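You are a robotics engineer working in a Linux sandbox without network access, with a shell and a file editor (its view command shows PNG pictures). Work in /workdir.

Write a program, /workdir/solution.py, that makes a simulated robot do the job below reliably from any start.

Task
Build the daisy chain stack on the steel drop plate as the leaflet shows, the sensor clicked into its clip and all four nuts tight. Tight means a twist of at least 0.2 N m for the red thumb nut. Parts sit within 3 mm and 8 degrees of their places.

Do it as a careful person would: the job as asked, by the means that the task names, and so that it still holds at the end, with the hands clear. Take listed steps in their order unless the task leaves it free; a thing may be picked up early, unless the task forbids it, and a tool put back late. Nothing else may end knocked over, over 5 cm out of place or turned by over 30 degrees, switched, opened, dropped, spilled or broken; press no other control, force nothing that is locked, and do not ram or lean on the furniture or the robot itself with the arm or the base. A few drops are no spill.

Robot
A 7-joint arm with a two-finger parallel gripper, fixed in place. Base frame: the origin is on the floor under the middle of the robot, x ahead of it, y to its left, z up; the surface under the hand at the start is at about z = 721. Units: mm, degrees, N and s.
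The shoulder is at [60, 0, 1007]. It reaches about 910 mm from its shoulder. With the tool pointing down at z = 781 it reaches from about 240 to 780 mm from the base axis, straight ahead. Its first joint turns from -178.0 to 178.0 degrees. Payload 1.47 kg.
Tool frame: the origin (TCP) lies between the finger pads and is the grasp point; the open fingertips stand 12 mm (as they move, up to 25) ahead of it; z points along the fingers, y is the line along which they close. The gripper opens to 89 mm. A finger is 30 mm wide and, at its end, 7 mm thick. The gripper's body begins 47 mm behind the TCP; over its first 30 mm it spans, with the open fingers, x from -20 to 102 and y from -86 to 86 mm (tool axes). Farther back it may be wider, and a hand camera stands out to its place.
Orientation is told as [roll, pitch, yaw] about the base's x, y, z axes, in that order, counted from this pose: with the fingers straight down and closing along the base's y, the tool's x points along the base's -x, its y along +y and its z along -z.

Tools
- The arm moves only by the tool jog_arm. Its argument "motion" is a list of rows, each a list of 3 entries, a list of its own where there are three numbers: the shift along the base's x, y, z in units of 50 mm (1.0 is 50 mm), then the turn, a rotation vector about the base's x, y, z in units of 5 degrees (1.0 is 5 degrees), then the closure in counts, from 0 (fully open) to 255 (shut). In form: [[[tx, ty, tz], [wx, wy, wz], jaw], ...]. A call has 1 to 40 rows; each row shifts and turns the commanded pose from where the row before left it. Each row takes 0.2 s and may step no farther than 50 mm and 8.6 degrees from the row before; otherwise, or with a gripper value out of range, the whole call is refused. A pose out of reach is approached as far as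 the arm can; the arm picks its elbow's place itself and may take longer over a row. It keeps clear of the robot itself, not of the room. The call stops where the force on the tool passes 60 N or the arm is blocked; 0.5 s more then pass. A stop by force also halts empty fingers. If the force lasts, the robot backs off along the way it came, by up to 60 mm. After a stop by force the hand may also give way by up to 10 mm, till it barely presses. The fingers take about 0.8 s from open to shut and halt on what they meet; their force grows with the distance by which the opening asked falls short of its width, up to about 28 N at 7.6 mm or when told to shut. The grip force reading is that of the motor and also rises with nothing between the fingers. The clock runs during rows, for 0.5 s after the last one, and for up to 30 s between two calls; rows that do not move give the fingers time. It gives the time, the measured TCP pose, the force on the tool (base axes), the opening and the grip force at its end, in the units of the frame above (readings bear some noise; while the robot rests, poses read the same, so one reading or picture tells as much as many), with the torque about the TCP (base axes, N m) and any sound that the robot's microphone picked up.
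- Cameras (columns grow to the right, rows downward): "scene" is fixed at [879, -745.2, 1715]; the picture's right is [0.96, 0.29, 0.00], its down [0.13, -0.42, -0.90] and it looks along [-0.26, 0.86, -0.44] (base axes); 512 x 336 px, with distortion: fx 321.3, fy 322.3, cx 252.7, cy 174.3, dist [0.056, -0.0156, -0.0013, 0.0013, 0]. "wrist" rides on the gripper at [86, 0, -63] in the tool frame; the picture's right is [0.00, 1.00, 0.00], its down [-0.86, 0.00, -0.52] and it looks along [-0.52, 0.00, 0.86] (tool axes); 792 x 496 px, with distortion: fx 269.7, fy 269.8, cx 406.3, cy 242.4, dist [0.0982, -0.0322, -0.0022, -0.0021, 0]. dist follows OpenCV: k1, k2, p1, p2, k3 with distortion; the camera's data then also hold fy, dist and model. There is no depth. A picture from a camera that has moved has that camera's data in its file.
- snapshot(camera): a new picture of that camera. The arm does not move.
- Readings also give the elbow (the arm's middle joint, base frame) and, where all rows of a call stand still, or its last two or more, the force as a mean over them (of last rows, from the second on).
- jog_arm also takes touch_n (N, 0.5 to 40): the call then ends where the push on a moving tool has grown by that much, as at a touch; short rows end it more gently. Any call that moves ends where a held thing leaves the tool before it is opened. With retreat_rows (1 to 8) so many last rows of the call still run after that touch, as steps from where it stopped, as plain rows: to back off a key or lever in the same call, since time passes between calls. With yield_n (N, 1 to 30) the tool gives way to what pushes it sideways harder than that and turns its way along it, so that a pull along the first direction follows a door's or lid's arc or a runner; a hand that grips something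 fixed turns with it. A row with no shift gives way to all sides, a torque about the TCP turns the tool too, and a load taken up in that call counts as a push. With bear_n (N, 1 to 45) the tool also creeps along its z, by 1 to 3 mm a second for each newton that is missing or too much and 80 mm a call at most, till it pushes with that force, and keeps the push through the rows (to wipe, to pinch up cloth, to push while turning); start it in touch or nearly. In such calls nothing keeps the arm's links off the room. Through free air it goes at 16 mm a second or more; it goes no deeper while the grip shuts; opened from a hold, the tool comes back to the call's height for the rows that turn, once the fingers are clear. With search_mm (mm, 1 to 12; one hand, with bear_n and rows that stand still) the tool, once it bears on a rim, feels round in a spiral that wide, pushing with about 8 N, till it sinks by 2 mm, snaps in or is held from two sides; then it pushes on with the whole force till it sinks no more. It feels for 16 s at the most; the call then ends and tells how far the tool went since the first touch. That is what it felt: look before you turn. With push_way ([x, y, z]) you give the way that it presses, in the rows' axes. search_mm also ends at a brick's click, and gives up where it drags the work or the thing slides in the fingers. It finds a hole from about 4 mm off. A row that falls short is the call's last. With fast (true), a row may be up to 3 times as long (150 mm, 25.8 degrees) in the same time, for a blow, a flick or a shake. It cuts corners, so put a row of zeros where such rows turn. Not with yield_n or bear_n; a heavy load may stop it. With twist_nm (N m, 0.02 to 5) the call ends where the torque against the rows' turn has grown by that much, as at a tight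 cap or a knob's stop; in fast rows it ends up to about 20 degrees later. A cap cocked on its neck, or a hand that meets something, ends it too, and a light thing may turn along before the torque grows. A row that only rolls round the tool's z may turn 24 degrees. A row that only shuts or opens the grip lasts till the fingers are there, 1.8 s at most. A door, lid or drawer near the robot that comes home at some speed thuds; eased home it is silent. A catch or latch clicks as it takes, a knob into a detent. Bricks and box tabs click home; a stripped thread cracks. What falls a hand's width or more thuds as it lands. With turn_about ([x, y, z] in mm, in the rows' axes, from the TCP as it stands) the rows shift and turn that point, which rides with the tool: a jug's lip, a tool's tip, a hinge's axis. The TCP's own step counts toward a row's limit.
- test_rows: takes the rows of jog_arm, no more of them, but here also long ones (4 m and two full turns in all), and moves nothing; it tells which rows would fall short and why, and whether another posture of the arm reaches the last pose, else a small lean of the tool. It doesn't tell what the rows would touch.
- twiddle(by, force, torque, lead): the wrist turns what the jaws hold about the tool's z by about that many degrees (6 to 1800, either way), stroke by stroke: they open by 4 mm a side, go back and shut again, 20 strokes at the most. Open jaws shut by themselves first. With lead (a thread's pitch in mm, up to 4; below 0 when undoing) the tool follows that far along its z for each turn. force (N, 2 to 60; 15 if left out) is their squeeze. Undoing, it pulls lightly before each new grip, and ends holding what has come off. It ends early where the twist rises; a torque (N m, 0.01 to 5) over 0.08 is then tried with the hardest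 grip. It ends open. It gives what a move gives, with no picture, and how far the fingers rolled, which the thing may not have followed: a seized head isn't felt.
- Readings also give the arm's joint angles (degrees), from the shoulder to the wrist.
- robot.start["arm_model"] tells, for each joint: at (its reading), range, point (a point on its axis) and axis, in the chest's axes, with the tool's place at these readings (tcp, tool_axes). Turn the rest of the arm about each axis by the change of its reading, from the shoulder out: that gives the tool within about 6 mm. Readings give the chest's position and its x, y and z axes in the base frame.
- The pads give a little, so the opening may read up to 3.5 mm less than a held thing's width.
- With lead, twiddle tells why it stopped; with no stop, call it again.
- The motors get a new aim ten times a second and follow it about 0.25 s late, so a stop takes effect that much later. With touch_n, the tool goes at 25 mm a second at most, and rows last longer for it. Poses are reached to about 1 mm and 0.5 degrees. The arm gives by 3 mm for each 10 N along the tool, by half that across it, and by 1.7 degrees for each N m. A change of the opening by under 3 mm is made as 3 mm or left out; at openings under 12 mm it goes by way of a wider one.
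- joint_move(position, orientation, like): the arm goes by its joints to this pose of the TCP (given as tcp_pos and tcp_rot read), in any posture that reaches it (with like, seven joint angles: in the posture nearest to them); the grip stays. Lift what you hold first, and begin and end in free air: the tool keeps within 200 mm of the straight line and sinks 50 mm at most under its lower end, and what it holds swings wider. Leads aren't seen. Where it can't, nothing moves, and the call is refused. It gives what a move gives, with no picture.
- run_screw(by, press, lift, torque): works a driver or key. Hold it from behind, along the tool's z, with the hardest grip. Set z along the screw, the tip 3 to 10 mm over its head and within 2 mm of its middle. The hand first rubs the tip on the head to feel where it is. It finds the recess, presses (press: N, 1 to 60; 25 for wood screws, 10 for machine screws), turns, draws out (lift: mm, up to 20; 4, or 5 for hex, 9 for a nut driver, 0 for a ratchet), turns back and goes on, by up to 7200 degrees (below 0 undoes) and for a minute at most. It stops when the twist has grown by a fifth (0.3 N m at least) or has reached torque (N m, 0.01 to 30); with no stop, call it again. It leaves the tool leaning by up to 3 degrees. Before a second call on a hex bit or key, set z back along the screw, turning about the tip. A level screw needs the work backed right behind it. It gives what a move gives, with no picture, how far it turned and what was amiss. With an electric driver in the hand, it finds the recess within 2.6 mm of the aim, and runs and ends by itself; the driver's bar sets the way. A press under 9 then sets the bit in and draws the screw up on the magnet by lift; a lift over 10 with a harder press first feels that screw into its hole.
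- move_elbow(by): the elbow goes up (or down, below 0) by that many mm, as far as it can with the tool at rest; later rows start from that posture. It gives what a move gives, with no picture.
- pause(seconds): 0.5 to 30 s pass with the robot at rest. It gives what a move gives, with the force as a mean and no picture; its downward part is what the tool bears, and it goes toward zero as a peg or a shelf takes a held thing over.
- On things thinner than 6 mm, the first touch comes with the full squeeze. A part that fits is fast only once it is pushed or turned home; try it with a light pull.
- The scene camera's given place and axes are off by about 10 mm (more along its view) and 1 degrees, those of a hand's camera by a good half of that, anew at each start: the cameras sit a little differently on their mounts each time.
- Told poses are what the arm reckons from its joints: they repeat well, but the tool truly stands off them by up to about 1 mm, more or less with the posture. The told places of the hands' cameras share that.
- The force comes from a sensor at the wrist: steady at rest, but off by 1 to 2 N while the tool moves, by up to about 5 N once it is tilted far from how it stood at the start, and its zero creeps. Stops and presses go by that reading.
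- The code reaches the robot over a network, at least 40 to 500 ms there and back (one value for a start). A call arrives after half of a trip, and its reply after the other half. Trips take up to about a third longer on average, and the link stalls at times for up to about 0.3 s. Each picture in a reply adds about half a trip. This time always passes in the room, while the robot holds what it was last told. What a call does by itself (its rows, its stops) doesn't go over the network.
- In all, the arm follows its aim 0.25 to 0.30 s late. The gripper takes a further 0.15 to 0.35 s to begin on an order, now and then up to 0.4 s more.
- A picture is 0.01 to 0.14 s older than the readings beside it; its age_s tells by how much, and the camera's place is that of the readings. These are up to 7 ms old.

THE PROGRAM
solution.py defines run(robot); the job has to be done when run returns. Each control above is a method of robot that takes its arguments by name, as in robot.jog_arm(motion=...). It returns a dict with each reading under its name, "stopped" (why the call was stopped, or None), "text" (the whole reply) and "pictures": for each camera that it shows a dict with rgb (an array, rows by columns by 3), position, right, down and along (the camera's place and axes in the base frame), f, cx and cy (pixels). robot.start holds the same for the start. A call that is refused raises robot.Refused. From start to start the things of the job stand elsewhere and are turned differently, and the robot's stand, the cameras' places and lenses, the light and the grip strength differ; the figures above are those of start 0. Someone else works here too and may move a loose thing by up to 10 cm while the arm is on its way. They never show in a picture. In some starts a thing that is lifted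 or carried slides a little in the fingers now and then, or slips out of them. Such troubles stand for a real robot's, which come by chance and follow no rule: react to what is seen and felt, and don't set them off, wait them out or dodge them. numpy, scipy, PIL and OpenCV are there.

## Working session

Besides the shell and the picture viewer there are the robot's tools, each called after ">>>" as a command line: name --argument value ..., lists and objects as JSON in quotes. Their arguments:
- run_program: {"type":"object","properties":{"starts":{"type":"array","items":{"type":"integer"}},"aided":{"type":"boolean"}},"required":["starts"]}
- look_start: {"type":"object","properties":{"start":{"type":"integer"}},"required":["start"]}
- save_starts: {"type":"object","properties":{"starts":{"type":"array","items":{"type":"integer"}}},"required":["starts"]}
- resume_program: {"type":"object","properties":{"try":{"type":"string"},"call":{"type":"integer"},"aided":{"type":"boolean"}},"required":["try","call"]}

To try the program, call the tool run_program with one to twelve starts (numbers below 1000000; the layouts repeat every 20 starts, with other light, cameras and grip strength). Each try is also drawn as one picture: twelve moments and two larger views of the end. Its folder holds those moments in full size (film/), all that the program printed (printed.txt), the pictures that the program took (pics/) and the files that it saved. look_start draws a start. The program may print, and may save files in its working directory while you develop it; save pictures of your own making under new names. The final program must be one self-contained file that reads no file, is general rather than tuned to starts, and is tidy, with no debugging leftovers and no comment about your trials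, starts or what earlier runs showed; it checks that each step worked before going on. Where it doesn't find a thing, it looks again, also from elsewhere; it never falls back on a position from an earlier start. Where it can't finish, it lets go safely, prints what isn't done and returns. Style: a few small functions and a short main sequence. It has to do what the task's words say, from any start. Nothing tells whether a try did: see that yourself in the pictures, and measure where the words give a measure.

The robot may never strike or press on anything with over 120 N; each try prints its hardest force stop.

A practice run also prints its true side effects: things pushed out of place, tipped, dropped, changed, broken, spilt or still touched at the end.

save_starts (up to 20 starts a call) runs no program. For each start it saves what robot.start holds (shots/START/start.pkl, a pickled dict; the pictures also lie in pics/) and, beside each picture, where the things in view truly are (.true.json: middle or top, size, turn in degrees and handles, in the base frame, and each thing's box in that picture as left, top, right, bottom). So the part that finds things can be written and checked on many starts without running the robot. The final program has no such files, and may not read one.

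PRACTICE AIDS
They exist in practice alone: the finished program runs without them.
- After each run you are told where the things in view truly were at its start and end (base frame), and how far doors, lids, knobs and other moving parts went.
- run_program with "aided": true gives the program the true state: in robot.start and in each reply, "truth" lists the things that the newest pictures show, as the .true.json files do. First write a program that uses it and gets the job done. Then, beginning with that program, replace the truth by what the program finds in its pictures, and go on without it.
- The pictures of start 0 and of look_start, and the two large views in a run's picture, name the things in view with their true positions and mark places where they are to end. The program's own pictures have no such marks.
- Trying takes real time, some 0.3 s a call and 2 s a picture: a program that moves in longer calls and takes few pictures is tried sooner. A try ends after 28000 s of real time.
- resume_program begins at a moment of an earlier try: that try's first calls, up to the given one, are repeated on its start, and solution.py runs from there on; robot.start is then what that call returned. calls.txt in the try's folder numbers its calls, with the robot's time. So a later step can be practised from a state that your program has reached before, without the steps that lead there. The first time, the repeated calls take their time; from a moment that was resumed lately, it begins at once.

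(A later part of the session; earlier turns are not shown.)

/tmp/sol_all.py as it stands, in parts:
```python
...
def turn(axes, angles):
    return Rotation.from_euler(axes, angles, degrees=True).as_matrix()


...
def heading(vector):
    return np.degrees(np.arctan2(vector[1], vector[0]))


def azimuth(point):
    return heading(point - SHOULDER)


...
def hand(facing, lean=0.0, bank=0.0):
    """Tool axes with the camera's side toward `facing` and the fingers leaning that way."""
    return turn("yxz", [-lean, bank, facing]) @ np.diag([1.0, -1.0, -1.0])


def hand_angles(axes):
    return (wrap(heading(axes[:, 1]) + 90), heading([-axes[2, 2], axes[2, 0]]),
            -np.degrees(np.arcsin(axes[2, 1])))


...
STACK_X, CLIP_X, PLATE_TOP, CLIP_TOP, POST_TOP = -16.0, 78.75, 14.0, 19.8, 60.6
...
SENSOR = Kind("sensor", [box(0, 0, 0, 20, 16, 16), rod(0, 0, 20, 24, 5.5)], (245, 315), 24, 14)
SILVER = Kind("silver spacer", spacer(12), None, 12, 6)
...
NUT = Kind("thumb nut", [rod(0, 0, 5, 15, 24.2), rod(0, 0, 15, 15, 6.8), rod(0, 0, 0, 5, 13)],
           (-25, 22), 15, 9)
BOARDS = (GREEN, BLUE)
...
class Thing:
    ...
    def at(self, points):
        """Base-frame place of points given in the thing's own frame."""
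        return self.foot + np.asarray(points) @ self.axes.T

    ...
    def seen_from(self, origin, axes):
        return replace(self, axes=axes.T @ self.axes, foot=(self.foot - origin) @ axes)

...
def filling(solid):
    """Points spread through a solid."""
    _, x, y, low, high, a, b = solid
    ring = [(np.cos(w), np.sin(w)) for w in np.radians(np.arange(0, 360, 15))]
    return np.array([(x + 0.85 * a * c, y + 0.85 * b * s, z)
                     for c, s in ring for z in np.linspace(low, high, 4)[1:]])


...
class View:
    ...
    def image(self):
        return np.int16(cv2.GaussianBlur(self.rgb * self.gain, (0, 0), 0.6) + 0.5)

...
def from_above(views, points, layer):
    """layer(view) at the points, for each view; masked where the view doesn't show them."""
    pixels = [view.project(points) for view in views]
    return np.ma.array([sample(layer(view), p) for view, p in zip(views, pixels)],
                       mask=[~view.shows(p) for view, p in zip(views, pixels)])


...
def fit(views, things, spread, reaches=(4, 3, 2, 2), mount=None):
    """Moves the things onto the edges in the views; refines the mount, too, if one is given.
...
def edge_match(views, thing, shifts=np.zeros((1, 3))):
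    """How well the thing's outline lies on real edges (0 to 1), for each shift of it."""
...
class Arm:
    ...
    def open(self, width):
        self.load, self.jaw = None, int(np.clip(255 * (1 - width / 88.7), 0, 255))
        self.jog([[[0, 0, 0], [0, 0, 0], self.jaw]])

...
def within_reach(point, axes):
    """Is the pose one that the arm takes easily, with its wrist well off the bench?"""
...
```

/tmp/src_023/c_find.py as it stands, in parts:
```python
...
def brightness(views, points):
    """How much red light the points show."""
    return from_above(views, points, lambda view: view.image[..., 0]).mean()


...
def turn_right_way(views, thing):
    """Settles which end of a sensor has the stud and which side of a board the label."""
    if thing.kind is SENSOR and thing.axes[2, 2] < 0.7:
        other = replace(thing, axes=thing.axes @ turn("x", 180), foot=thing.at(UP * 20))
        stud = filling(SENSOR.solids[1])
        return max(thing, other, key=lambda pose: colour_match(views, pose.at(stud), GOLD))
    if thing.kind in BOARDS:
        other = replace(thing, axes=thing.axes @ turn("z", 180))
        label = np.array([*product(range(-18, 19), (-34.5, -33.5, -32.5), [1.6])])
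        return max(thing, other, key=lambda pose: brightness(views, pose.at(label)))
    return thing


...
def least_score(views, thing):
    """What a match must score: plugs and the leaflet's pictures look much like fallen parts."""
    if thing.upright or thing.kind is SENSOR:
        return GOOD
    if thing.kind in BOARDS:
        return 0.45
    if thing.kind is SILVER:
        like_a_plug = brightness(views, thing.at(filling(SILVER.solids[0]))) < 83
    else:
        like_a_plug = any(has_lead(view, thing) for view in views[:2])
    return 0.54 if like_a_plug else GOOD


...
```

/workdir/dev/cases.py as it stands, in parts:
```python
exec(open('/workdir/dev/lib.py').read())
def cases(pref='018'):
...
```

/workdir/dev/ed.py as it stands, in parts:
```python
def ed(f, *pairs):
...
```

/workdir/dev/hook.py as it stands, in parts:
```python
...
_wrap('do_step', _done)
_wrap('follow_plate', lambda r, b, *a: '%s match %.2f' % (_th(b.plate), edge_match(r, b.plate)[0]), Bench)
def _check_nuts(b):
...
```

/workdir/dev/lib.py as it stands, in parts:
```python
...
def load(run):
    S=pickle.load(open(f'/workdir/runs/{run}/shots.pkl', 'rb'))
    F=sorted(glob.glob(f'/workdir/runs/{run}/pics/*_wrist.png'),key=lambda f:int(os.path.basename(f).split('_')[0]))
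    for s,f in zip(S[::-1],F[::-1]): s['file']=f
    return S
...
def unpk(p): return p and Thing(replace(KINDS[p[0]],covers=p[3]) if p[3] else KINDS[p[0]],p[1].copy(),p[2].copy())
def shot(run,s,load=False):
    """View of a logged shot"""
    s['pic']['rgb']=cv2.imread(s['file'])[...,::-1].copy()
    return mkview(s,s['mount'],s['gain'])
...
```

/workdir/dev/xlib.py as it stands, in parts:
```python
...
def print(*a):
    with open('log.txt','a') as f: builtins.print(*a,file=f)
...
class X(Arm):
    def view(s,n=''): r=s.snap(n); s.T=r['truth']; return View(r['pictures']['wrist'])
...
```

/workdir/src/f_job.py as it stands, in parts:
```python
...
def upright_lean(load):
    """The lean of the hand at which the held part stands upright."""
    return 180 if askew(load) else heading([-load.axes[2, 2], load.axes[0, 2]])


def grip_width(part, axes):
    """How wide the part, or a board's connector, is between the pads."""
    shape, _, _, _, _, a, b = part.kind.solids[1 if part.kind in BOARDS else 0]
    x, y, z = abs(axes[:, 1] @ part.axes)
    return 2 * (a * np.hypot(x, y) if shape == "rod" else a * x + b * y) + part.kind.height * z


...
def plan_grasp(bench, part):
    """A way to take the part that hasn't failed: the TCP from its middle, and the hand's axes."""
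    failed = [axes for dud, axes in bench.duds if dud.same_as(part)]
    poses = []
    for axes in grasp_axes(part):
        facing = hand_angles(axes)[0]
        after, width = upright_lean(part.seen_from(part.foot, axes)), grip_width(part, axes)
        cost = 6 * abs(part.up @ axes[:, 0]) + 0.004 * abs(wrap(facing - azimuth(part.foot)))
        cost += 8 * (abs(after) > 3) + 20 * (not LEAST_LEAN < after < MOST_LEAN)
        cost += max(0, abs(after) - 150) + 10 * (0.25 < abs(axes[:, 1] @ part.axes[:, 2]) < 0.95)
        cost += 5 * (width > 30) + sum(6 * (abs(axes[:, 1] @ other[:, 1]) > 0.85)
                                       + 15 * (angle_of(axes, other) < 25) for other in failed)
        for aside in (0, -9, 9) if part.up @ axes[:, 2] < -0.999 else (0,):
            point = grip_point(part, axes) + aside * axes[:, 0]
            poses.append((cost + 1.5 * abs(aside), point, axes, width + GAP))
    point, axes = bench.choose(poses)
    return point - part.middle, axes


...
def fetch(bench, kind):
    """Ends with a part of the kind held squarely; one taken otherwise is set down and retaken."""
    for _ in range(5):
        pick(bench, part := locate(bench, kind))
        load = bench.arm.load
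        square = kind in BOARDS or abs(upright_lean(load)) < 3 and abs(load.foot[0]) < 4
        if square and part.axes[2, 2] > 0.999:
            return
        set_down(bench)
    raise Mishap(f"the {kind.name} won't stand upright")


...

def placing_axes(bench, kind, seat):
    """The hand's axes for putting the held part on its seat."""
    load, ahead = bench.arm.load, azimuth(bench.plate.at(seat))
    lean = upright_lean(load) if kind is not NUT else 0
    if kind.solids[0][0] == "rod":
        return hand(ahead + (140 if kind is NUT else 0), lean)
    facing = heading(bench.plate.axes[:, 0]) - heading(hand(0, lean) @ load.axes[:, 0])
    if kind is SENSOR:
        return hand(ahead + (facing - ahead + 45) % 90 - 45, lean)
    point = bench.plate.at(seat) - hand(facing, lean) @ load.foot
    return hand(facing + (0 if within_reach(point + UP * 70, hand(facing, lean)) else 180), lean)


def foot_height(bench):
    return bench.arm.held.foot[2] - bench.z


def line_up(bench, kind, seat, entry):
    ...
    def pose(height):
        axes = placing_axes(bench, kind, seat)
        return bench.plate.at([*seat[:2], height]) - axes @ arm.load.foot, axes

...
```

View /tmp/a.png

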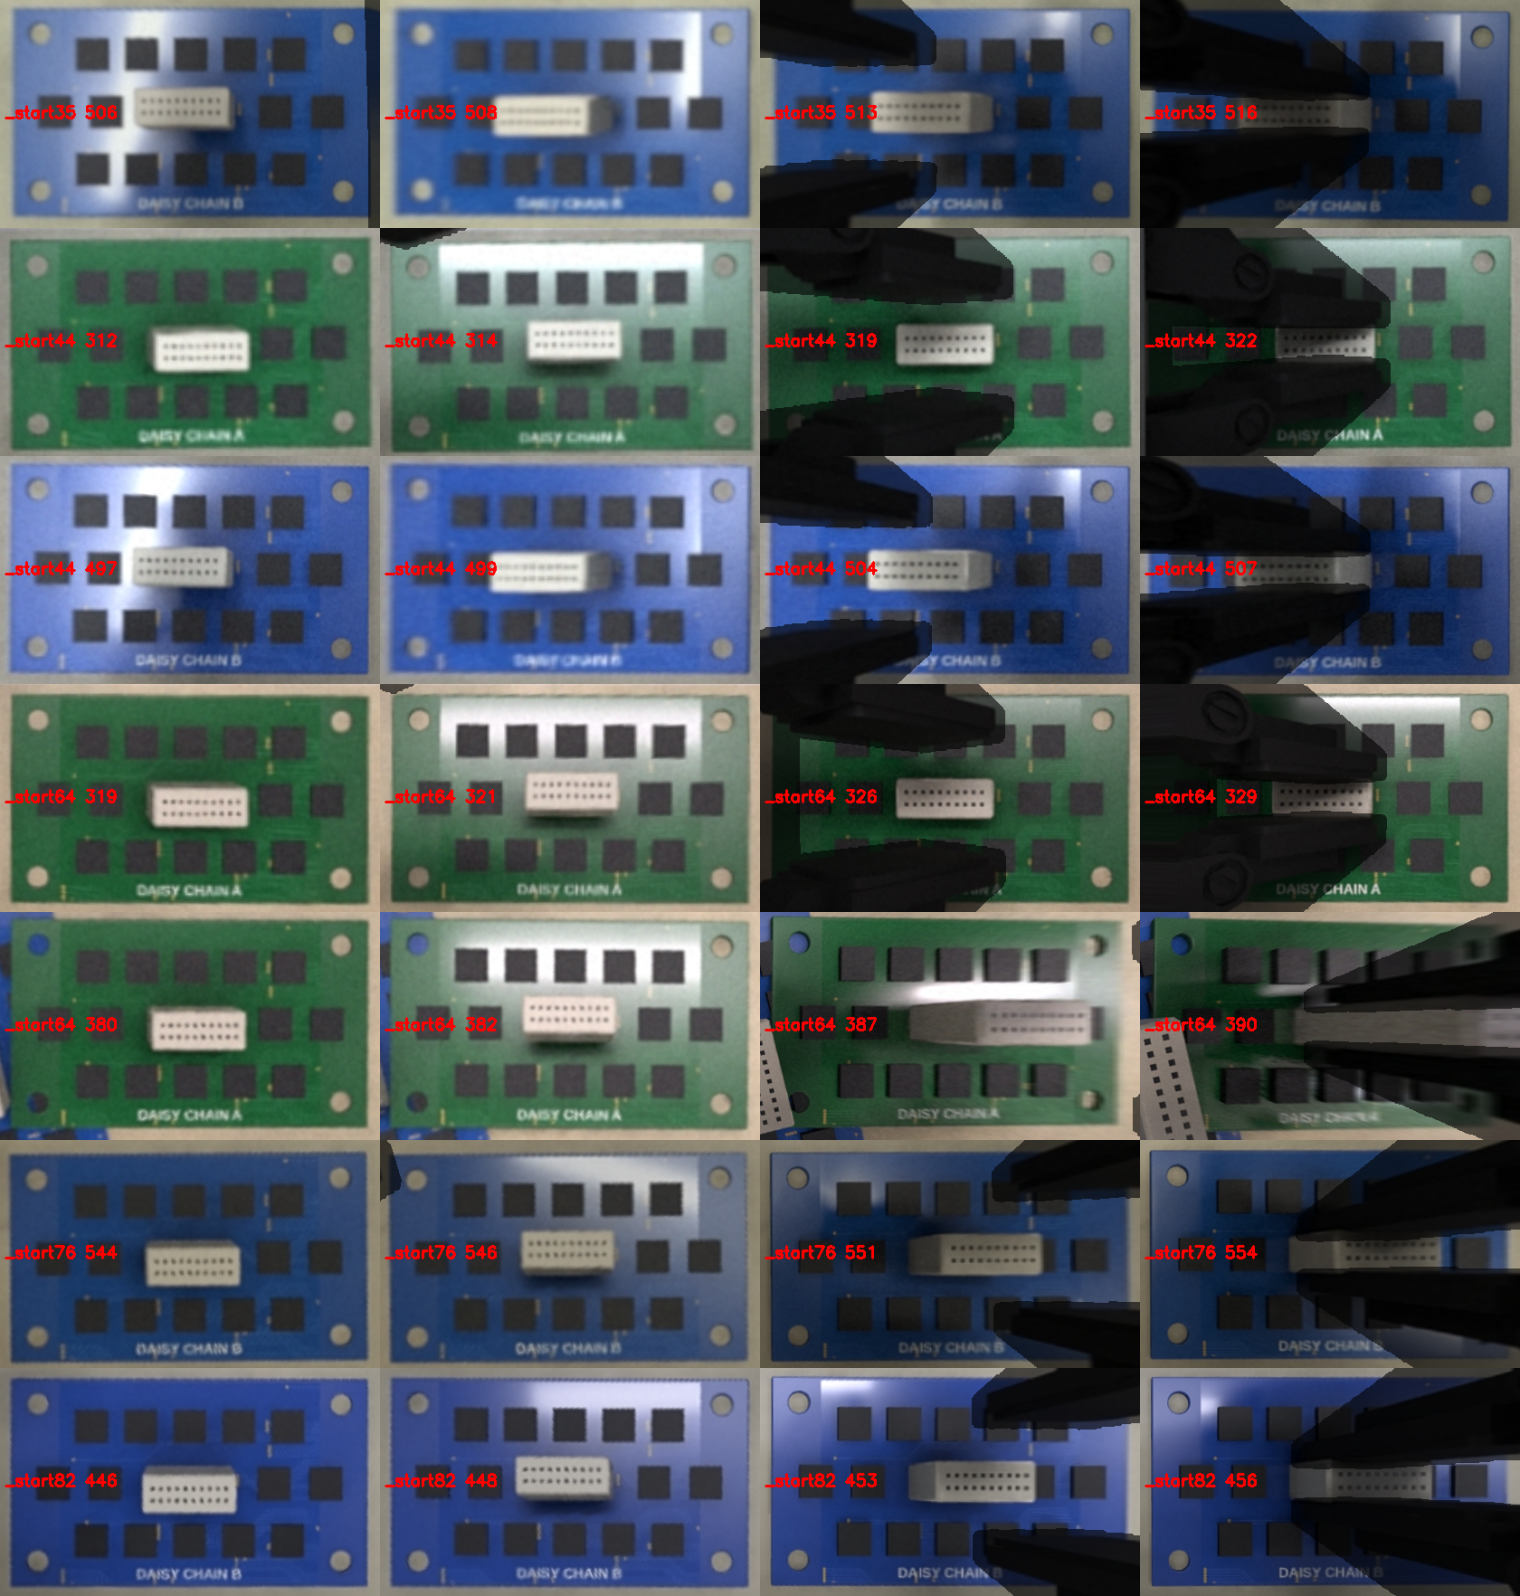

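```bash
cd /workdir && cat > /tmp/by3.py <<'EOF'
exec(open('/workdir/dev/lib.py').read())
C=pickle.load(open('/tmp/by.pkl','rb')); R=[]; rng=np.random.default_rng(0)
strip=np.array([[(x,y,1.6) for x in range(-18,19)] for y in (-34.5,-33.5,-32.5)])
def red(V,P): return from_above(V,P,lambda v:v.image[...,0])
for run,ss,h,e in C:
    h=unpk(h); V=[shot(run,s) for s in ss[:2]]; fit(V,[h],[3]*6); o=replace(h,axes=h.axes@turn('z',180)); r=[]
    for p in (h,o):
        a=red(V,p.at(strip))
        r.append([abs(np.diff(a)).mean(),abs(np.diff(a,2)).mean(),abs(np.diff(np.log(a+10))).mean(),abs(np.diff(np.log(a+10),2)).mean()])
    R.append(np.divide(*r))
    if R[-1].min()<1.6: print(run,ss[0]['n'],R[-1],'match %.2f'%edge_match(V,h)[0])
    for s in ss[:2]: s['pic'].pop('rgb')
print(np.percentile(R,[0,2,10,50],axis=0))
EOF
python /tmp/by3.py
```

```text
016_start39 334 [2.34 8.07 1.42 4.17] match 0.71
016_start47 256 [4.07 8.   1.48 2.52] match 0.73
019_start47 291 [3.79 6.84 1.38 2.16] match 0.72
[[ 2.34  4.65  1.38  1.85]
 [ 3.21  6.94  2.18  2.51]
 [ 7.39 10.32  3.59  4.05]
 [16.53 18.36  7.08  7.76]]
```

```bash
cd /workdir && cat > /tmp/e23.py <<'EOF'
exec(open('dev/ed.py').read())
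ed('src/c_find.py',
'''    """How much red light the points show."""
    return from_above(views, points, lambda view: view.image[..., 0]).mean()
''','''    """How much red light each of the points shows in each view."""
    return from_above(views, points, lambda view: view.image[..., 0])


def lettering(views, board):
    """How much fine detail shows where the board has its label; glare has none."""
    label = [[(x, y, 1.6) for x in range(-18, 19)] for y in (-34.5, -33.5, -32.5)]
    return abs(np.diff(brightness(views, board.at(label)), 2)).mean()
''',
'''        label = np.array([*product(range(-18, 19), (-34.5, -33.5, -32.5), [1.6])])
        return max(thing, other, key=lambda pose: brightness(views, pose.at(label)))
''','''        return max(thing, other, key=lambda pose: lettering(views, pose))
''',
'filling(SILVER.solids[0]))) < 83','filling(SILVER.solids[0]))).mean() < 83')
ed('src/f_job.py',
('def placing_axes(bench, kind, seat):','def foot_height'),'',
'def grip_width(part, axes):','''def placing_axes(plate, load, seat):
    """The hand's axes for putting a part that is held like this on its seat."""
    ahead, lean = azimuth(plate.at(seat)), 0 if load.kind is NUT else upright_lean(load)
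    if load.kind.solids[0][0] == "rod":
        return hand(ahead + (140 if load.kind is NUT else 0), lean)
    facing = heading(plate.axes[:, 0]) - heading(hand(0, lean) @ load.axes[:, 0])
    if load.kind is SENSOR:
        facing = ahead + (facing - ahead + 45) % 90 - 45
    return hand(facing, lean)


def ready_to_fit(plate, load):
    """Can a part that is held like this go on the stack the right way round?"""
    if load.kind in BOARDS:
        above = (STACK_X, 0, 150)
        return within_reach(plate.at(above), placing_axes(plate, load, above))
    return abs(upright_lean(load)) < 3 and abs(load.foot[0]) < 4


def grip_width(part, axes):''',
'''        facing = hand_angles(axes)[0]
        after, width = upright_lean(part.seen_from(part.foot, axes)), grip_width(part, axes)
''','''        facing, load = hand_angles(axes)[0], part.seen_from(part.foot, axes)
        after, width = upright_lean(load), grip_width(part, axes)
''',
'''        cost += 5 * (width > 30) + sum(''','''        cost += 8 * (part.kind in BOARDS and not ready_to_fit(bench.plate, load))
        cost += 5 * (width > 30) + sum(''',
'''        load = bench.arm.load
        square = kind in BOARDS or abs(upright_lean(load)) < 3 and abs(load.foot[0]) < 4
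        if square and part.axes[2, 2] > 0.999:
''','''        if ready_to_fit(bench.plate, bench.arm.load) and part.axes[2, 2] > 0.999:
''',
'axes = placing_axes(bench, kind, seat)','axes = placing_axes(bench.plate, arm.load, seat)')
EOF
python /tmp/e23.py && sed -i 's/^_CAP, _CHECK.*/_CAP, _CHECK, _DROP, _CALM, _STEPS = 3200, True, 0.08, 0.6, None; _BIAS = {GREEN: 1, BLUE: 1}/' dev/hook.py && sh dev/mk.sh && grep -n "brightness" src/*.py
```

```text
src/c_find.py:76:def brightness(views, points):
src/c_find.py:84:    return abs(np.diff(brightness(views, board.at(label)), 2)).mean()
src/c_find.py:192:        like_a_plug = brightness(views, thing.at(filling(SILVER.solids[0]))).mean() < 83
```

>>> run_program --starts '[44,38,202,82,85,86,87,88,98,54]' --aided true

```text
start 44: the program ran to its end; ended at 1472 s after 1127 calls; force stops 0; side effects: none; picture: runs/026_start44/film.png
truly, at the start (base frame, mm): short silver spacer middle [396.0, 295.0, 730.0], turned -89.0 degrees; long brass spacer middle [439.0, 541.0, 736.0], turned 90.0 degrees; long brass spacer middle [513.0, 536.0, 736.0], turned 78.0 degrees; short silver spacer middle [680.0, 295.0, 730.0], turned 30.0 degrees; long brass spacer middle [468.0, 464.0, 736.0], turned 104.0 degrees; short silver spacer middle [311.0, 337.0, 730.0], turned 126.0 degrees; long brass spacer middle [241.0, 354.0, 736.0], turned -178.0 degrees; green daisy chain board middle [313.0, 782.0, 732.0], turned 44.0 degrees; blue daisy chain board middle [247.0, 648.0, 732.0], turned -32.0 degrees; red thumb nut middle [500.0, 293.0, 737.0], turned -120.0 degrees; red thumb nut middle [720.0, 247.0, 731.0], turned 1.0 degrees; red thumb nut middle [532.0, 140.0, 731.0], turned 168.0 degrees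; red thumb nut middle [336.0, 285.0, 731.0], turned -166.0 degrees; steel drop plate middle [373.0, 451.0, 754.0], turned -46.0 degrees
truly, at the end (base frame, mm): short silver spacer middle [303.0, 480.0, 744.0], turned -121.0 degrees; long brass spacer middle [304.0, 480.0, 763.0], turned -94.0 degrees; short silver spacer middle [382.0, 400.0, 744.0], turned -151.0 degrees; long brass spacer middle [381.0, 400.0, 763.0], turned 164.0 degrees; green daisy chain board middle [363.0, 461.0, 758.0], turned -45.0 degrees; blue daisy chain board middle [363.0, 461.0, 783.0], turned -46.0 degrees; red thumb nut middle [423.0, 440.0, 784.0], turned 24.0 degrees; red thumb nut middle [381.0, 400.0, 784.0], turned -10.0 degrees; red thumb nut middle [304.0, 481.0, 784.0], turned -5.0 degrees; red thumb nut middle [345.0, 521.0, 784.0], turned -24.0 degrees; purple shock sensor middle [429.0, 392.0, 750.0], turned 134.0 degrees; steel drop plate middle [374.0, 449.0, 754.0], turned -46.0 degrees; daisy chain stack leaflet middle [600.0, 670.0, 856.0], turned -46.0 degrees; red banana plug middle [672.0, 193.0, 730.0], turned -47.0 degrees; red test lead middle [599.0, 77.0, 726.0]; red banana plug middle [688.0, 122.0, 730.0], turned -34.0 degrees

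start 38: the program ran to its end; ended at 2083 s after 1245 calls; force stops 0; side effects: none; picture: runs/026_start38/film.png
truly, at the start (base frame, mm): short silver spacer middle [441.0, 455.0, 724.0], turned -147.0 degrees; long brass spacer middle [227.0, 405.0, 730.0], turned 60.0 degrees; short silver spacer middle [448.0, 363.0, 730.0], turned 76.0 degrees; long brass spacer middle [499.0, 502.0, 730.0], turned 72.0 degrees; short silver spacer middle [202.0, 442.0, 724.0], turned -44.0 degrees; short silver spacer middle [514.0, 541.0, 724.0], turned 40.0 degrees; long brass spacer middle [437.0, 303.0, 736.0], turned 88.0 degrees; green daisy chain board middle [105.0, 587.0, 726.0], turned -9.0 degrees; blue daisy chain board middle [265.0, 793.0, 726.0], turned 134.0 degrees; red thumb nut middle [655.0, 451.0, 725.0], turned -168.0 degrees; red thumb nut middle [332.0, 356.0, 725.0], turned -38.0 degrees; red thumb nut middle [553.0, 217.0, 725.0], turned 136.0 degrees; red thumb nut middle [599.0, 280.0, 725.0], turned 22.0 degrees; purple shock sensor middle [460.0, 581.0, 726.0], turned 58.0 degrees; steel drop plate middle [312.0, 497.0, 748.0], turned -44.0 degrees
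truly, at the end (base frame, mm): short silver spacer middle [238.0, 525.0, 738.0], turned 91.0 degrees; long brass spacer middle [238.0, 526.0, 757.0], turned -95.0 degrees; short silver spacer middle [317.0, 446.0, 738.0], turned -115.0 degrees; long brass spacer middle [318.0, 447.0, 757.0], turned 108.0 degrees; green daisy chain board middle [298.0, 507.0, 752.0], turned -45.0 degrees; blue daisy chain board middle [299.0, 507.0, 778.0], turned -45.0 degrees; red thumb nut middle [358.0, 487.0, 779.0], turned 164.0 degrees; red thumb nut middle [279.0, 567.0, 779.0], turned 108.0 degrees; red thumb nut middle [317.0, 447.0, 779.0], turned 46.0 degrees; red thumb nut middle [238.0, 526.0, 779.0], turned -177.0 degrees; purple shock sensor middle [365.0, 439.0, 744.0], turned -136.0 degrees; steel drop plate middle [309.0, 495.0, 748.0], turned -45.0 degrees; daisy chain stack leaflet middle [588.0, 701.0, 851.0], turned -43.0 degrees; red test lead middle [565.0, 139.0, 720.0]; red banana plug middle [667.0, 242.0, 724.0], turned -71.0 degrees; red banana plug middle [618.0, 165.0, 724.0], turned -80.0 degrees

start 202: the program ran to its end; ended at 1433 s after 870 calls; force stops 0; side effects: none; picture: runs/026_start202/film.png
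truly, at the start (base frame, mm): short silver spacer middle [326.0, 324.0, 732.0], turned -9.0 degrees; long brass spacer middle [525.0, 196.0, 738.0], turned 16.0 degrees; short silver spacer middle [557.0, 109.0, 738.0], turned 113.0 degrees; long brass spacer middle [685.0, 29.0, 738.0], turned 94.0 degrees; short silver spacer middle [591.0, 378.0, 732.0], turned 142.0 degrees; long brass spacer middle [794.0, 117.0, 738.0], turned -120.0 degrees; short silver spacer middle [433.0, 76.0, 732.0], turned -4.0 degrees; long brass spacer middle [737.0, 90.0, 738.0], turned -150.0 degrees; green daisy chain board middle [270.0, 412.0, 735.0], turned -142.0 degrees; blue daisy chain board middle [392.0, 598.0, 735.0], turned 39.0 degrees; red thumb nut middle [641.0, 335.0, 734.0], turned 155.0 degrees; red thumb nut middle [678.0, 277.0, 734.0], turned 138.0 degrees; red thumb nut middle [558.0, 340.0, 734.0], turned 61.0 degrees; red thumb nut middle [345.0, 229.0, 734.0], turned 73.0 degrees; purple shock sensor middle [392.0, 491.0, 734.0], turned -117.0 degrees; steel drop plate middle [449.0, 304.0, 757.0], turned -49.0 degrees
truly, at the end (base frame, mm): short silver spacer middle [382.0, 340.0, 746.0], turned -109.0 degrees; long brass spacer middle [382.0, 339.0, 766.0], turned 21.0 degrees; long brass spacer middle [454.0, 254.0, 766.0], turned 85.0 degrees; green daisy chain board middle [439.0, 315.0, 761.0], turned -50.0 degrees; blue daisy chain board middle [439.0, 315.0, 786.0], turned -49.0 degrees; red thumb nut middle [381.0, 339.0, 787.0], turned 76.0 degrees; red thumb nut middle [454.0, 254.0, 787.0], turned 78.0 degrees; red thumb nut middle [426.0, 377.0, 787.0], turned -173.0 degrees; red thumb nut middle [498.0, 292.0, 787.0], turned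 -175.0 degrees; purple shock sensor middle [501.0, 243.0, 753.0], turned 131.0 degrees; steel drop plate middle [450.0, 303.0, 757.0], turned -50.0 degrees; daisy chain stack leaflet middle [744.0, 444.0, 859.0], turned -49.0 degrees; red banana plug middle [754.0, -33.0, 732.0], turned -60.0 degrees; red banana plug middle [787.0, -5.0, 733.0], turned -85.0 degrees; red test lead middle [701.0, -95.0, 730.0]

start 82: the program ran to its end; ended at 1518 s after 1097 calls; force stops 0; side effects: none; picture: runs/026_start82/film.png
truly, at the start (base frame, mm): short silver spacer middle [326.0, 324.0, 732.0], turned -9.0 degrees; long brass spacer middle [525.0, 196.0, 738.0], turned 16.0 degrees; short silver spacer middle [557.0, 109.0, 738.0], turned 113.0 degrees; long brass spacer middle [685.0, 29.0, 738.0], turned 94.0 degrees; short silver spacer middle [591.0, 377.0, 732.0], turned 142.0 degrees; long brass spacer middle [794.0, 117.0, 738.0], turned -120.0 degrees; short silver spacer middle [433.0, 76.0, 732.0], turned -4.0 degrees; long brass spacer middle [737.0, 90.0, 738.0], turned -150.0 degrees; green daisy chain board middle [270.0, 412.0, 735.0], turned -142.0 degrees; blue daisy chain board middle [392.0, 598.0, 735.0], turned 39.0 degrees; red thumb nut middle [641.0, 335.0, 734.0], turned 155.0 degrees; red thumb nut middle [678.0, 277.0, 734.0], turned 138.0 degrees; red thumb nut middle [558.0, 340.0, 734.0], turned 61.0 degrees; red thumb nut middle [345.0, 229.0, 734.0], turned 73.0 degrees; purple shock sensor middle [392.0, 491.0, 734.0], turned -117.0 degrees; steel drop plate middle [449.0, 304.0, 757.0], turned -49.0 degrees
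truly, at the end (base frame, mm): long brass spacer middle [380.0, 339.0, 766.0], turned 48.0 degrees; long brass spacer middle [453.0, 254.0, 766.0], turned 100.0 degrees; green daisy chain board middle [438.0, 315.0, 761.0], turned -49.0 degrees; blue daisy chain board middle [438.0, 315.0, 786.0], turned -49.0 degrees; red thumb nut middle [380.0, 339.0, 787.0], turned 97.0 degrees; red thumb nut middle [453.0, 254.0, 787.0], turned 113.0 degrees; red thumb nut middle [424.0, 377.0, 787.0], turned -175.0 degrees; red thumb nut middle [497.0, 292.0, 787.0], turned -167.0 degrees; purple shock sensor middle [500.0, 243.0, 753.0], turned 132.0 degrees; steel drop plate middle [449.0, 303.0, 757.0], turned -49.0 degrees; daisy chain stack leaflet middle [744.0, 444.0, 859.0], turned -49.0 degrees; red banana plug middle [754.0, -33.0, 732.0], turned -60.0 degrees; red banana plug middle [786.0, -1.0, 733.0], turned -79.0 degrees; red test lead middle [699.0, -95.0, 730.0]

start 85: the program ran to its end; ended at 1342 s after 964 calls; force stops 0; side effects: none; picture: runs/026_start85/film.png
truly, at the start (base frame, mm): short silver spacer middle [508.0, 194.0, 730.0], turned 119.0 degrees; long brass spacer middle [268.0, 279.0, 736.0], turned -22.0 degrees; long brass spacer middle [316.0, 684.0, 736.0], turned 144.0 degrees; short silver spacer middle [387.0, 180.0, 730.0], turned 178.0 degrees; long brass spacer middle [310.0, 373.0, 736.0], turned -85.0 degrees; short silver spacer middle [581.0, 250.0, 730.0], turned 164.0 degrees; long brass spacer middle [283.0, 338.0, 736.0], turned 51.0 degrees; green daisy chain board middle [109.0, 461.0, 732.0], turned 97.0 degrees; blue daisy chain board middle [203.0, 661.0, 732.0], turned 56.0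 degrees; red thumb nut middle [428.0, 318.0, 737.0], turned 4.0 degrees; red thumb nut middle [452.0, 514.0, 731.0], turned -122.0 degrees; red thumb nut middle [442.0, 626.0, 731.0], turned 108.0 degrees; red thumb nut middle [395.0, 601.0, 731.0], turned 123.0 degrees; purple shock sensor middle [127.0, 712.0, 732.0], turned 1.0 degrees; red test lead middle [586.0, 154.0, 726.0]; red banana plug middle [672.0, 247.0, 730.0], turned -54.0 degrees
truly, at the end (base frame, mm): short silver spacer middle [216.0, 523.0, 744.0], turned 169.0 degrees; long brass spacer middle [303.0, 451.0, 763.0], turned -8.0 degrees; long brass spacer middle [216.0, 523.0, 763.0], turned -45.0 degrees; short silver spacer middle [303.0, 452.0, 744.0], turned -159.0 degrees; green daisy chain board middle [277.0, 510.0, 758.0], turned -40.0 degrees; blue daisy chain board middle [278.0, 509.0, 784.0], turned -39.0 degrees; red thumb nut middle [216.0, 523.0, 784.0], turned 159.0 degrees; red thumb nut middle [253.0, 568.0, 784.0], turned 148.0 degrees; red thumb nut middle [302.0, 452.0, 784.0], turned 40.0 degrees; red thumb nut middle [339.0, 497.0, 784.0], turned 42.0 degrees; purple shock sensor middle [351.0, 450.0, 750.0], turned 49.0 degrees; steel drop plate middle [290.0, 500.0, 754.0], turned -39.0 degrees; daisy chain stack leaflet middle [444.0, 811.0, 856.0], turned -36.0 degrees; red test lead middle [586.0, 154.0, 726.0]; red banana plug middle [672.0, 247.0, 730.0], turned -54.0 degrees

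start 86: the program ran to its end; ended at 1541 s after 906 calls; force stops 0; side effects: none; picture: runs/026_start86/film.png
truly, at the start (base frame, mm): short silver spacer middle [704.0, -23.0, 733.0], turned -159.0 degrees; long brass spacer middle [620.0, 376.0, 739.0], turned 113.0 degrees; short silver spacer middle [579.0, -78.0, 733.0], turned -21.0 degrees; long brass spacer middle [489.0, 108.0, 739.0], turned -177.0 degrees; short silver spacer middle [388.0, 238.0, 733.0], turned 12.0 degrees; long brass spacer middle [316.0, -6.0, 739.0], turned 146.0 degrees; short silver spacer middle [615.0, 47.0, 739.0], turned 73.0 degrees; long brass spacer middle [378.0, 325.0, 739.0], turned -148.0 degrees; green daisy chain board middle [322.0, 437.0, 736.0], turned -112.0 degrees; blue daisy chain board middle [553.0, 470.0, 736.0], turned -178.0 degrees; red thumb nut middle [639.0, 217.0, 735.0], turned 7.0 degrees; red thumb nut middle [468.0, -109.0, 735.0], turned 18.0 degrees; red thumb nut middle [482.0, 26.0, 741.0], turned -144.0 degrees; red thumb nut middle [323.0, 146.0, 735.0], turned 140.0 degrees; purple shock sensor middle [637.0, 324.0, 735.0], turned 24.0 degrees; red test lead middle [423.0, -222.0, 730.0]
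truly, at the end (base frame, mm): short silver spacer middle [448.0, 189.0, 747.0], turned -56.0 degrees; long brass spacer middle [437.0, 301.0, 767.0], turned -77.0 degrees; short silver spacer middle [437.0, 301.0, 747.0], turned 85.0 degrees; long brass spacer middle [495.0, 306.0, 767.0], turned 129.0 degrees; long brass spacer middle [447.0, 190.0, 767.0], turned 177.0 degrees; green daisy chain board middle [472.0, 247.0, 762.0], turned -85.0 degrees; blue daisy chain board middle [471.0, 248.0, 787.0], turned -85.0 degrees; red thumb nut middle [437.0, 301.0, 788.0], turned 17.0 degrees; red thumb nut middle [447.0, 189.0, 788.0], turned -122.0 degrees; red thumb nut middle [505.0, 195.0, 788.0], turned -6.0 degrees; red thumb nut middle [495.0, 306.0, 788.0], turned -101.0 degrees; purple shock sensor middle [480.0, 153.0, 753.0], turned -84.0 degrees; steel drop plate middle [473.0, 232.0, 758.0], turned -85.0 degrees; daisy chain stack leaflet middle [803.0, 319.0, 860.0], turned -91.0 degrees; red banana plug middle [538.0, -189.0, 733.0], turned -84.0 degrees; red test lead middle [423.0, -222.0, 730.0]

start 87: the program ran to its end; ended at 1405 s after 1041 calls; force stops 0; side effects: none; picture: runs/026_start87/film.png
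truly, at the start (base frame, mm): long brass spacer middle [352.0, 515.0, 722.0], turned 100.0 degrees; short silver spacer middle [380.0, 453.0, 716.0], turned 123.0 degrees; long brass spacer middle [381.0, 133.0, 722.0], turned 32.0 degrees; long brass spacer middle [331.0, 208.0, 722.0], turned -6.0 degrees; short silver spacer middle [582.0, 424.0, 716.0], turned -25.0 degrees; long brass spacer middle [156.0, 371.0, 722.0], turned 116.0 degrees; green daisy chain board middle [10.0, 618.0, 719.0], turned 145.0 degrees; blue daisy chain board middle [313.0, 657.0, 719.0], turned 125.0 degrees; red thumb nut middle [602.0, 616.0, 718.0], turned -176.0 degrees; red thumb nut middle [80.0, 424.0, 718.0], turned 138.0 degrees; red thumb nut middle [532.0, 285.0, 718.0], turned 159.0 degrees; red thumb nut middle [278.0, 314.0, 718.0], turned -37.0 degrees; purple shock sensor middle [144.0, 568.0, 718.0], turned -173.0 degrees; red banana plug middle [527.0, 238.0, 717.0], turned 26.0 degrees; steel drop plate middle [248.0, 487.0, 741.0], turned -41.0 degrees; red test lead middle [570.0, 129.0, 713.0]
truly, at the end (base frame, mm): short silver spacer middle [261.0, 438.0, 730.0], turned -46.0 degrees; long brass spacer middle [261.0, 438.0, 750.0], turned 58.0 degrees; long brass spacer middle [176.0, 513.0, 750.0], turned 33.0 degrees; short silver spacer middle [177.0, 512.0, 730.0], turned -155.0 degrees; green daisy chain board middle [238.0, 496.0, 745.0], turned -42.0 degrees; blue daisy chain board middle [238.0, 497.0, 770.0], turned -42.0 degrees; red thumb nut middle [261.0, 438.0, 771.0], turned 178.0 degrees; red thumb nut middle [299.0, 481.0, 771.0], turned -107.0 degrees; red thumb nut middle [177.0, 512.0, 771.0], turned -1.0 degrees; red thumb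 nut middle [215.0, 556.0, 771.0], turned -179.0 degrees; purple shock sensor middle [309.0, 434.0, 737.0], turned 47.0 degrees; steel drop plate middle [250.0, 486.0, 741.0], turned -42.0 degrees; red banana plug middle [527.0, 240.0, 717.0], turned 31.0 degrees; daisy chain stack leaflet middle [415.0, 809.0, 843.0], turned -37.0 degrees

start 88: the program ran to its end; ended at 1534 s after 925 calls; force stops 0; side effects: ds nut is still touched; picture: runs/026_start88/film.png
truly, at the start (base frame, mm): short silver spacer middle [501.0, 464.0, 719.0], turned 3.0 degrees; long brass spacer middle [459.0, 365.0, 731.0], turned -175.0 degrees; short silver spacer middle [382.0, 409.0, 719.0], turned 66.0 degrees; long brass spacer middle [449.0, 507.0, 725.0], turned -163.0 degrees; short silver spacer middle [430.0, 137.0, 719.0], turned -111.0 degrees; long brass spacer middle [457.0, 281.0, 731.0], turned 104.0 degrees; short silver spacer middle [170.0, 390.0, 719.0], turned 151.0 degrees; long brass spacer middle [546.0, 441.0, 725.0], turned 162.0 degrees; green daisy chain board middle [34.0, 497.0, 721.0], turned 4.0 degrees; blue daisy chain board middle [115.0, 654.0, 721.0], turned -60.0 degrees; red thumb nut middle [361.0, 593.0, 720.0], turned -69.0 degrees; red thumb nut middle [535.0, 277.0, 720.0], turned -46.0 degrees; red thumb nut middle [408.0, 464.0, 720.0], turned 49.0 degrees; red thumb nut middle [320.0, 327.0, 720.0], turned 155.0 degrees; purple shock sensor middle [311.0, 536.0, 721.0], turned 154.0 degrees; steel drop plate middle [258.0, 455.0, 743.0], turned -38.0 degrees
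truly, at the end (base frame, mm): short silver spacer middle [197.0, 511.0, 733.0], turned 104.0 degrees; long brass spacer middle [245.0, 542.0, 752.0], turned 124.0 degrees; long brass spacer middle [197.0, 511.0, 752.0], turned -145.0 degrees; green daisy chain board middle [252.0, 480.0, 747.0], turned -57.0 degrees; blue daisy chain board middle [252.0, 479.0, 772.0], turned -57.0 degrees; red thumb nut middle [197.0, 511.0, 773.0], turned -144.0 degrees; red thumb nut middle [258.0, 417.0, 773.0], turned 177.0 degrees; red thumb nut middle [306.0, 449.0, 773.0], turned 155.0 degrees; red thumb nut middle [245.0, 543.0, 773.0], turned -172.0 degrees; purple shock sensor middle [304.0, 400.0, 739.0], turned -55.0 degrees; steel drop plate middle [260.0, 466.0, 743.0], turned -57.0 degrees; daisy chain stack leaflet middle [491.0, 701.0, 845.0], turned -33.0 degrees

start 98: the program ran to its end; ended at 1733 s after 1135 calls; force stops 0; side effects: none; picture: runs/026_start98/film.png
truly, at the start (base frame, mm): short silver spacer middle [441.0, 455.0, 724.0], turned -147.0 degrees; long brass spacer middle [227.0, 405.0, 730.0], turned 60.0 degrees; short silver spacer middle [448.0, 363.0, 730.0], turned 76.0 degrees; long brass spacer middle [499.0, 502.0, 730.0], turned 72.0 degrees; short silver spacer middle [202.0, 442.0, 724.0], turned -44.0 degrees; long brass spacer middle [386.0, 585.0, 730.0], turned 74.0 degrees; short silver spacer middle [514.0, 541.0, 724.0], turned 40.0 degrees; long brass spacer middle [437.0, 303.0, 736.0], turned 88.0 degrees; green daisy chain board middle [105.0, 587.0, 726.0], turned -9.0 degrees; blue daisy chain board middle [265.0, 793.0, 726.0], turned 134.0 degrees; red thumb nut middle [655.0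, 451.0, 725.0], turned -168.0 degrees; red thumb nut middle [332.0, 356.0, 725.0], turned -38.0 degrees; red thumb nut middle [553.0, 217.0, 725.0], turned 136.0 degrees; red thumb nut middle [599.0, 280.0, 725.0], turned 22.0 degrees; purple shock sensor middle [460.0, 581.0, 726.0], turned 58.0 degrees; steel drop plate middle [312.0, 497.0, 748.0], turned -44.0 degrees
truly, at the end (base frame, mm): short silver spacer middle [239.0, 527.0, 738.0], turned 93.0 degrees; long brass spacer middle [238.0, 527.0, 757.0], turned -73.0 degrees; short silver spacer middle [319.0, 448.0, 738.0], turned -114.0 degrees; long brass spacer middle [319.0, 449.0, 757.0], turned 109.0 degrees; green daisy chain board middle [300.0, 508.0, 752.0], turned -44.0 degrees; blue daisy chain board middle [298.0, 508.0, 778.0], turned -44.0 degrees; red thumb nut middle [360.0, 490.0, 779.0], turned 137.0 degrees; red thumb nut middle [279.0, 568.0, 779.0], turned 113.0 degrees; red thumb nut middle [319.0, 449.0, 779.0], turned -53.0 degrees; red thumb nut middle [239.0, 527.0, 779.0], turned -127.0 degrees; purple shock sensor middle [367.0, 442.0, 744.0], turned 135.0 degrees; steel drop plate middle [311.0, 497.0, 748.0], turned -44.0 degrees; daisy chain stack leaflet middle [588.0, 701.0, 851.0], turned -43.0 degrees; red banana plug middle [645.0, 241.0, 724.0], turned -46.0 degrees; red test lead middle [569.0, 129.0, 720.0]; red banana plug middle [635.0, 167.0, 724.0], turned -81.0 degrees

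start 54: the program ran to its end; ended at 1344 s after 888 calls; force stops 0; side effects: none; picture: runs/026_start54/film.png
truly, at the start (base frame, mm): short silver spacer middle [700.0, 416.0, 718.0], turned 89.0 degrees; long brass spacer middle [516.0, 56.0, 724.0], turned -147.0 degrees; short silver spacer middle [582.0, 387.0, 718.0], turned -78.0 degrees; long brass spacer middle [427.0, 278.0, 724.0], turned 72.0 degrees; short silver spacer middle [403.0, 201.0, 718.0], turned -127.0 degrees; long brass spacer middle [461.0, 244.0, 724.0], turned 65.0 degrees; short silver spacer middle [653.0, 136.0, 718.0], turned -5.0 degrees; long brass spacer middle [378.0, 538.0, 724.0], turned -25.0 degrees; green daisy chain board middle [252.0, 538.0, 721.0], turned 30.0 degrees; blue daisy chain board middle [545.0, 526.0, 721.0], turned -25.0 degrees; red thumb nut middle [820.0, 353.0, 720.0], turned 179.0 degrees; red thumb nut middle [596.0, 226.0, 726.0], turned 164.0 degrees; red thumb nut middle [692.0, 344.0, 722.0], turned -26.0 degrees; red thumb nut middle [443.0, 160.0, 720.0], turned 137.0 degrees; purple shock sensor middle [413.0, 584.0, 720.0], turned -180.0 degrees; steel drop plate middle [448.0, 420.0, 743.0], turned -49.0 degrees
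truly, at the end (base frame, mm): short silver spacer middle [380.0, 455.0, 732.0], turned -55.0 degrees; long brass spacer middle [451.0, 370.0, 752.0], turned -125.0 degrees; long brass spacer middle [380.0, 455.0, 752.0], turned -4.0 degrees; short silver spacer middle [452.0, 370.0, 732.0], turned 100.0 degrees; green daisy chain board middle [438.0, 430.0, 747.0], turned -50.0 degrees; blue daisy chain board middle [438.0, 431.0, 772.0], turned -49.0 degrees; red thumb nut middle [452.0, 370.0, 773.0], turned -74.0 degrees; red thumb nut middle [496.0, 407.0, 773.0], turned -72.0 degrees; red thumb nut middle [424.0, 493.0, 773.0], turned -169.0 degrees; red thumb nut middle [379.0, 455.0, 773.0], turned -87.0 degrees; purple shock sensor middle [499.0, 359.0, 738.0], turned 131.0 degrees; steel drop plate middle [448.0, 419.0, 743.0], turned -50.0 degrees; red test lead middle [672.0, 88.0, 715.0]; daisy chain stack leaflet middle [702.0, 664.0, 845.0], turned -50.0 degrees; red banana plug middle [774.0, 160.0, 718.0], turned -60.0 degrees; red banana plug middle [779.0, 121.0, 718.0], turned -67.0 degrees
```

```bash
cd /workdir && dev/M 026 | grep -v NUTCHECK; for d in runs/026*88; do awk '/tighten.regrip_nut.move/{match($0,/Tz [^ ]+/); printf "\n zero %s:",substr($0,RSTART+3,RLENGTH-3)} /tighten.roll/{match($0,/Tz [^ ]+/); printf " %s",substr($0,RSTART+4,RLENGTH-4)} /> .*stack_turn/{printf "(%s%s)",$5,$7}' $d/log.txt; echo; done; grep NUTCHECK runs/026*88/log.txt; tail -22 runs/026*88/log.txt | cut -c1-170
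```

```text
== 026_start202 done at: 219 260 314 359 400 456 500 548 592 676 730 878 1028 1187 1346 
== 026_start38 done at: 401 470 513 553 639 689 742 785 836 875 1229 1372 1571 1729 1961 
  put_on.line_up the sensor has slid in the fingers @169
  REFUSED joint_move set_down.straighten.go_home it found no way there; nothing moved @553
  put_on.line_up the blue board has slid in the fingers @604
== 026_start44 done at: 201 240 276 315 361 409 445 489 564 596 639 794 946 1178 1371 
  screw_down.start_thread the nut didn't take the thread @714
== 026_start54 done at: 184 232 270 351 393 439 484 521 557 596 638 814 954 1085 1265 
== 026_start82 done at: 253 302 349 390 426 482 524 572 614 698 748 909 1059 1232 1402 
== 026_start85 done at: 205 240 277 313 351 458 493 529 601 634 681 814 963 1095 1260 
  INJECTED DROP green @266
== 026_start86 done at: 250 295 340 387 439 487 538 582 636 681 783 945 1106 1262 1416 
  pick.grasp the blue board has moved @409
== 026_start87 done at: 168 234 272 318 353 470 507 541 577 612 674 832 972 1119 1302 
  pick.grasp the silver spacer has moved @104
  INJECTED DROP green @252
== 026_start88 done at: 245 290 334 383 427 475 522 588 631 684 795 938 1098 1264 1456 
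  put_on.line_up the blue board has slid in the fingers @436
  _check_nuts.travel something is in the hand's way @925
  CRASH Traceback (most recent call last): @925
== 026_start98 done at: 285 334 374 413 494 544 598 639 688 727 914 1086 1273 1446 1611 
  INJECTED DROP blue @496

 zero 0.01:(0.5[-38.0]) .23(0.0[-38.0]) .24(0.5[-38.0]) .22(0.5[-38.0]) .31
 zero -0.01:(0.0[-38.0]) .15(-0.5[-38.0]) .18(0.0[-38.0]) .11(0.0[-38.0]) .09(-0.5[-38.0]) .1(0.0[-38.0]) .18(0.0[-38.0]) .2(0.0[-38.0]) .24(0.0[-38.0]) .25(-0.5[-38.0]) .07(4.0[-42.0])
 zero 0.0:(0.5[-42.0]) .14(0.5[-42.0]) .11(0.5[-42.0]) .16(0.5[-42.0]) .2(0.5[-42.0]) .23(0.5[-42.0]) .27(0.5[-42.0]) .29(0.5[-42.0]) .33
 zero 0.0:(0.0[-42.0]) .15(0.0[-42.0]) 0.04(0.0[-42.0]) .08(0.0[-42.0]) .16(0.0[-42.0]) .17(0.0[-42.0]) .21(0.5[-42.0]) .28(0.0[-42.0]) .22(4.0[-46.0])
886 1496 NUTCHECK [-157.0, -0.1, -157.0, '0.25:0', '0.24:0', '0.16:0', '0.14:1', '0.17:1', '0.09:1', '0.07:1', '0.19:1', '0.25:1', '0.28:1', '0.32:3', '0.08:5']
921 1527 NUTCHECK [168.0, 0.05, 168.0, '0.18:0', '0.14:0', '0.08:0', '0.12:0', '0.20:0', '0.18:1', '0.30:2', '0.05:4', '0.31:6', '0.21:8', '0.08:10', '0.15:13']
915 1523 _check_nuts.roll  [309.8, 450.5, 795.8] [-0.2, -0.1, 20.6] F [0.4, 1.4, -0.4] Tz 0.22 w 23.9 J7 -132   
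917 1524 _check_nuts.roll  [309.8, 450.2, 795.5] [-0.2, -0.1, 18.2] F [-0.1, -0.6, 1.0] Tz 0.09 w 23.9 J7 -130   
919 1526 _check_nuts.roll  [310.0, 450.0, 795.5] [-0.3, -0.1, 15.7] F [0.6, 0.2, -0.3] Tz 0.16 w 23.9 J7 -128   
921 1527 _check_nuts.open  [309.6, 450.2, 795.7] [-0.3, -0.1, 15.1] F [0.1, 0.3, -0.2] Tz -0.01 w 50.4 J7 -127   
921 1527 NUTCHECK [168.0, 0.05, 168.0, '0.18:0', '0.14:0', '0.08:0', '0.12:0', '0.20:0', '0.18:1', '0.30:2', '0.05:4', '0.31:6', '0.21:8', '0.08:10', '0.15:13']
922 1528 _check_nuts.rise.move  [309.2, 450.5, 828.3] [-0.3, -0.1, 15.1] F [0.0, 0.4, -0.3] Tz -0.01 w 50.4 J7 -128   
923 1530 _check_nuts.open  [309.3, 450.6, 828.1] [-0.3, -0.1, 15.1] F [0.2, 0.5, -0.4] Tz -0.01 w 50.4 J7 -128   
924 1531 _check_nuts.travel.move  [190.6, 489.7, 828.2] [-0.2, -0.3, -5.3] F [0.3, 0.1, 0.1] Tz 0.0 w 50.0 J7 -93   
925 1534 _check_nuts.travel.move {'touch_n': 8} [189.7, 493.4, 802.4] [0.8, -0.2, -5.0] F [0.1, -0.6, 1.4] Tz 0.0 w 50.4 J7 -93   STOP stopped in row 7: touch
925 1534 MISHAP _check_nuts.travel something is in the hand's way
925 1534 CRASH Traceback (most recent call last):
  File "solution.py", line 1650, in run
    globals()['_CAP'] = 1e9; _check_nuts(_G['bench'])
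                             ~~~~~~~~~~~^^^^^^^^^^^^^
  File "solution.py", line 1627, in _check_nuts
    b.travel(p + UP * 29.5, ax); out = yaw(p)
    ~~~~~~~~^^^^^^^^^^^^^^^^^^^
  File "solution.py", line 1062, in travel
    raise Mishap("something is in the hand's way")
<run_path>.Mishap: something is in the hand's way

925 1534 END real 2397
```

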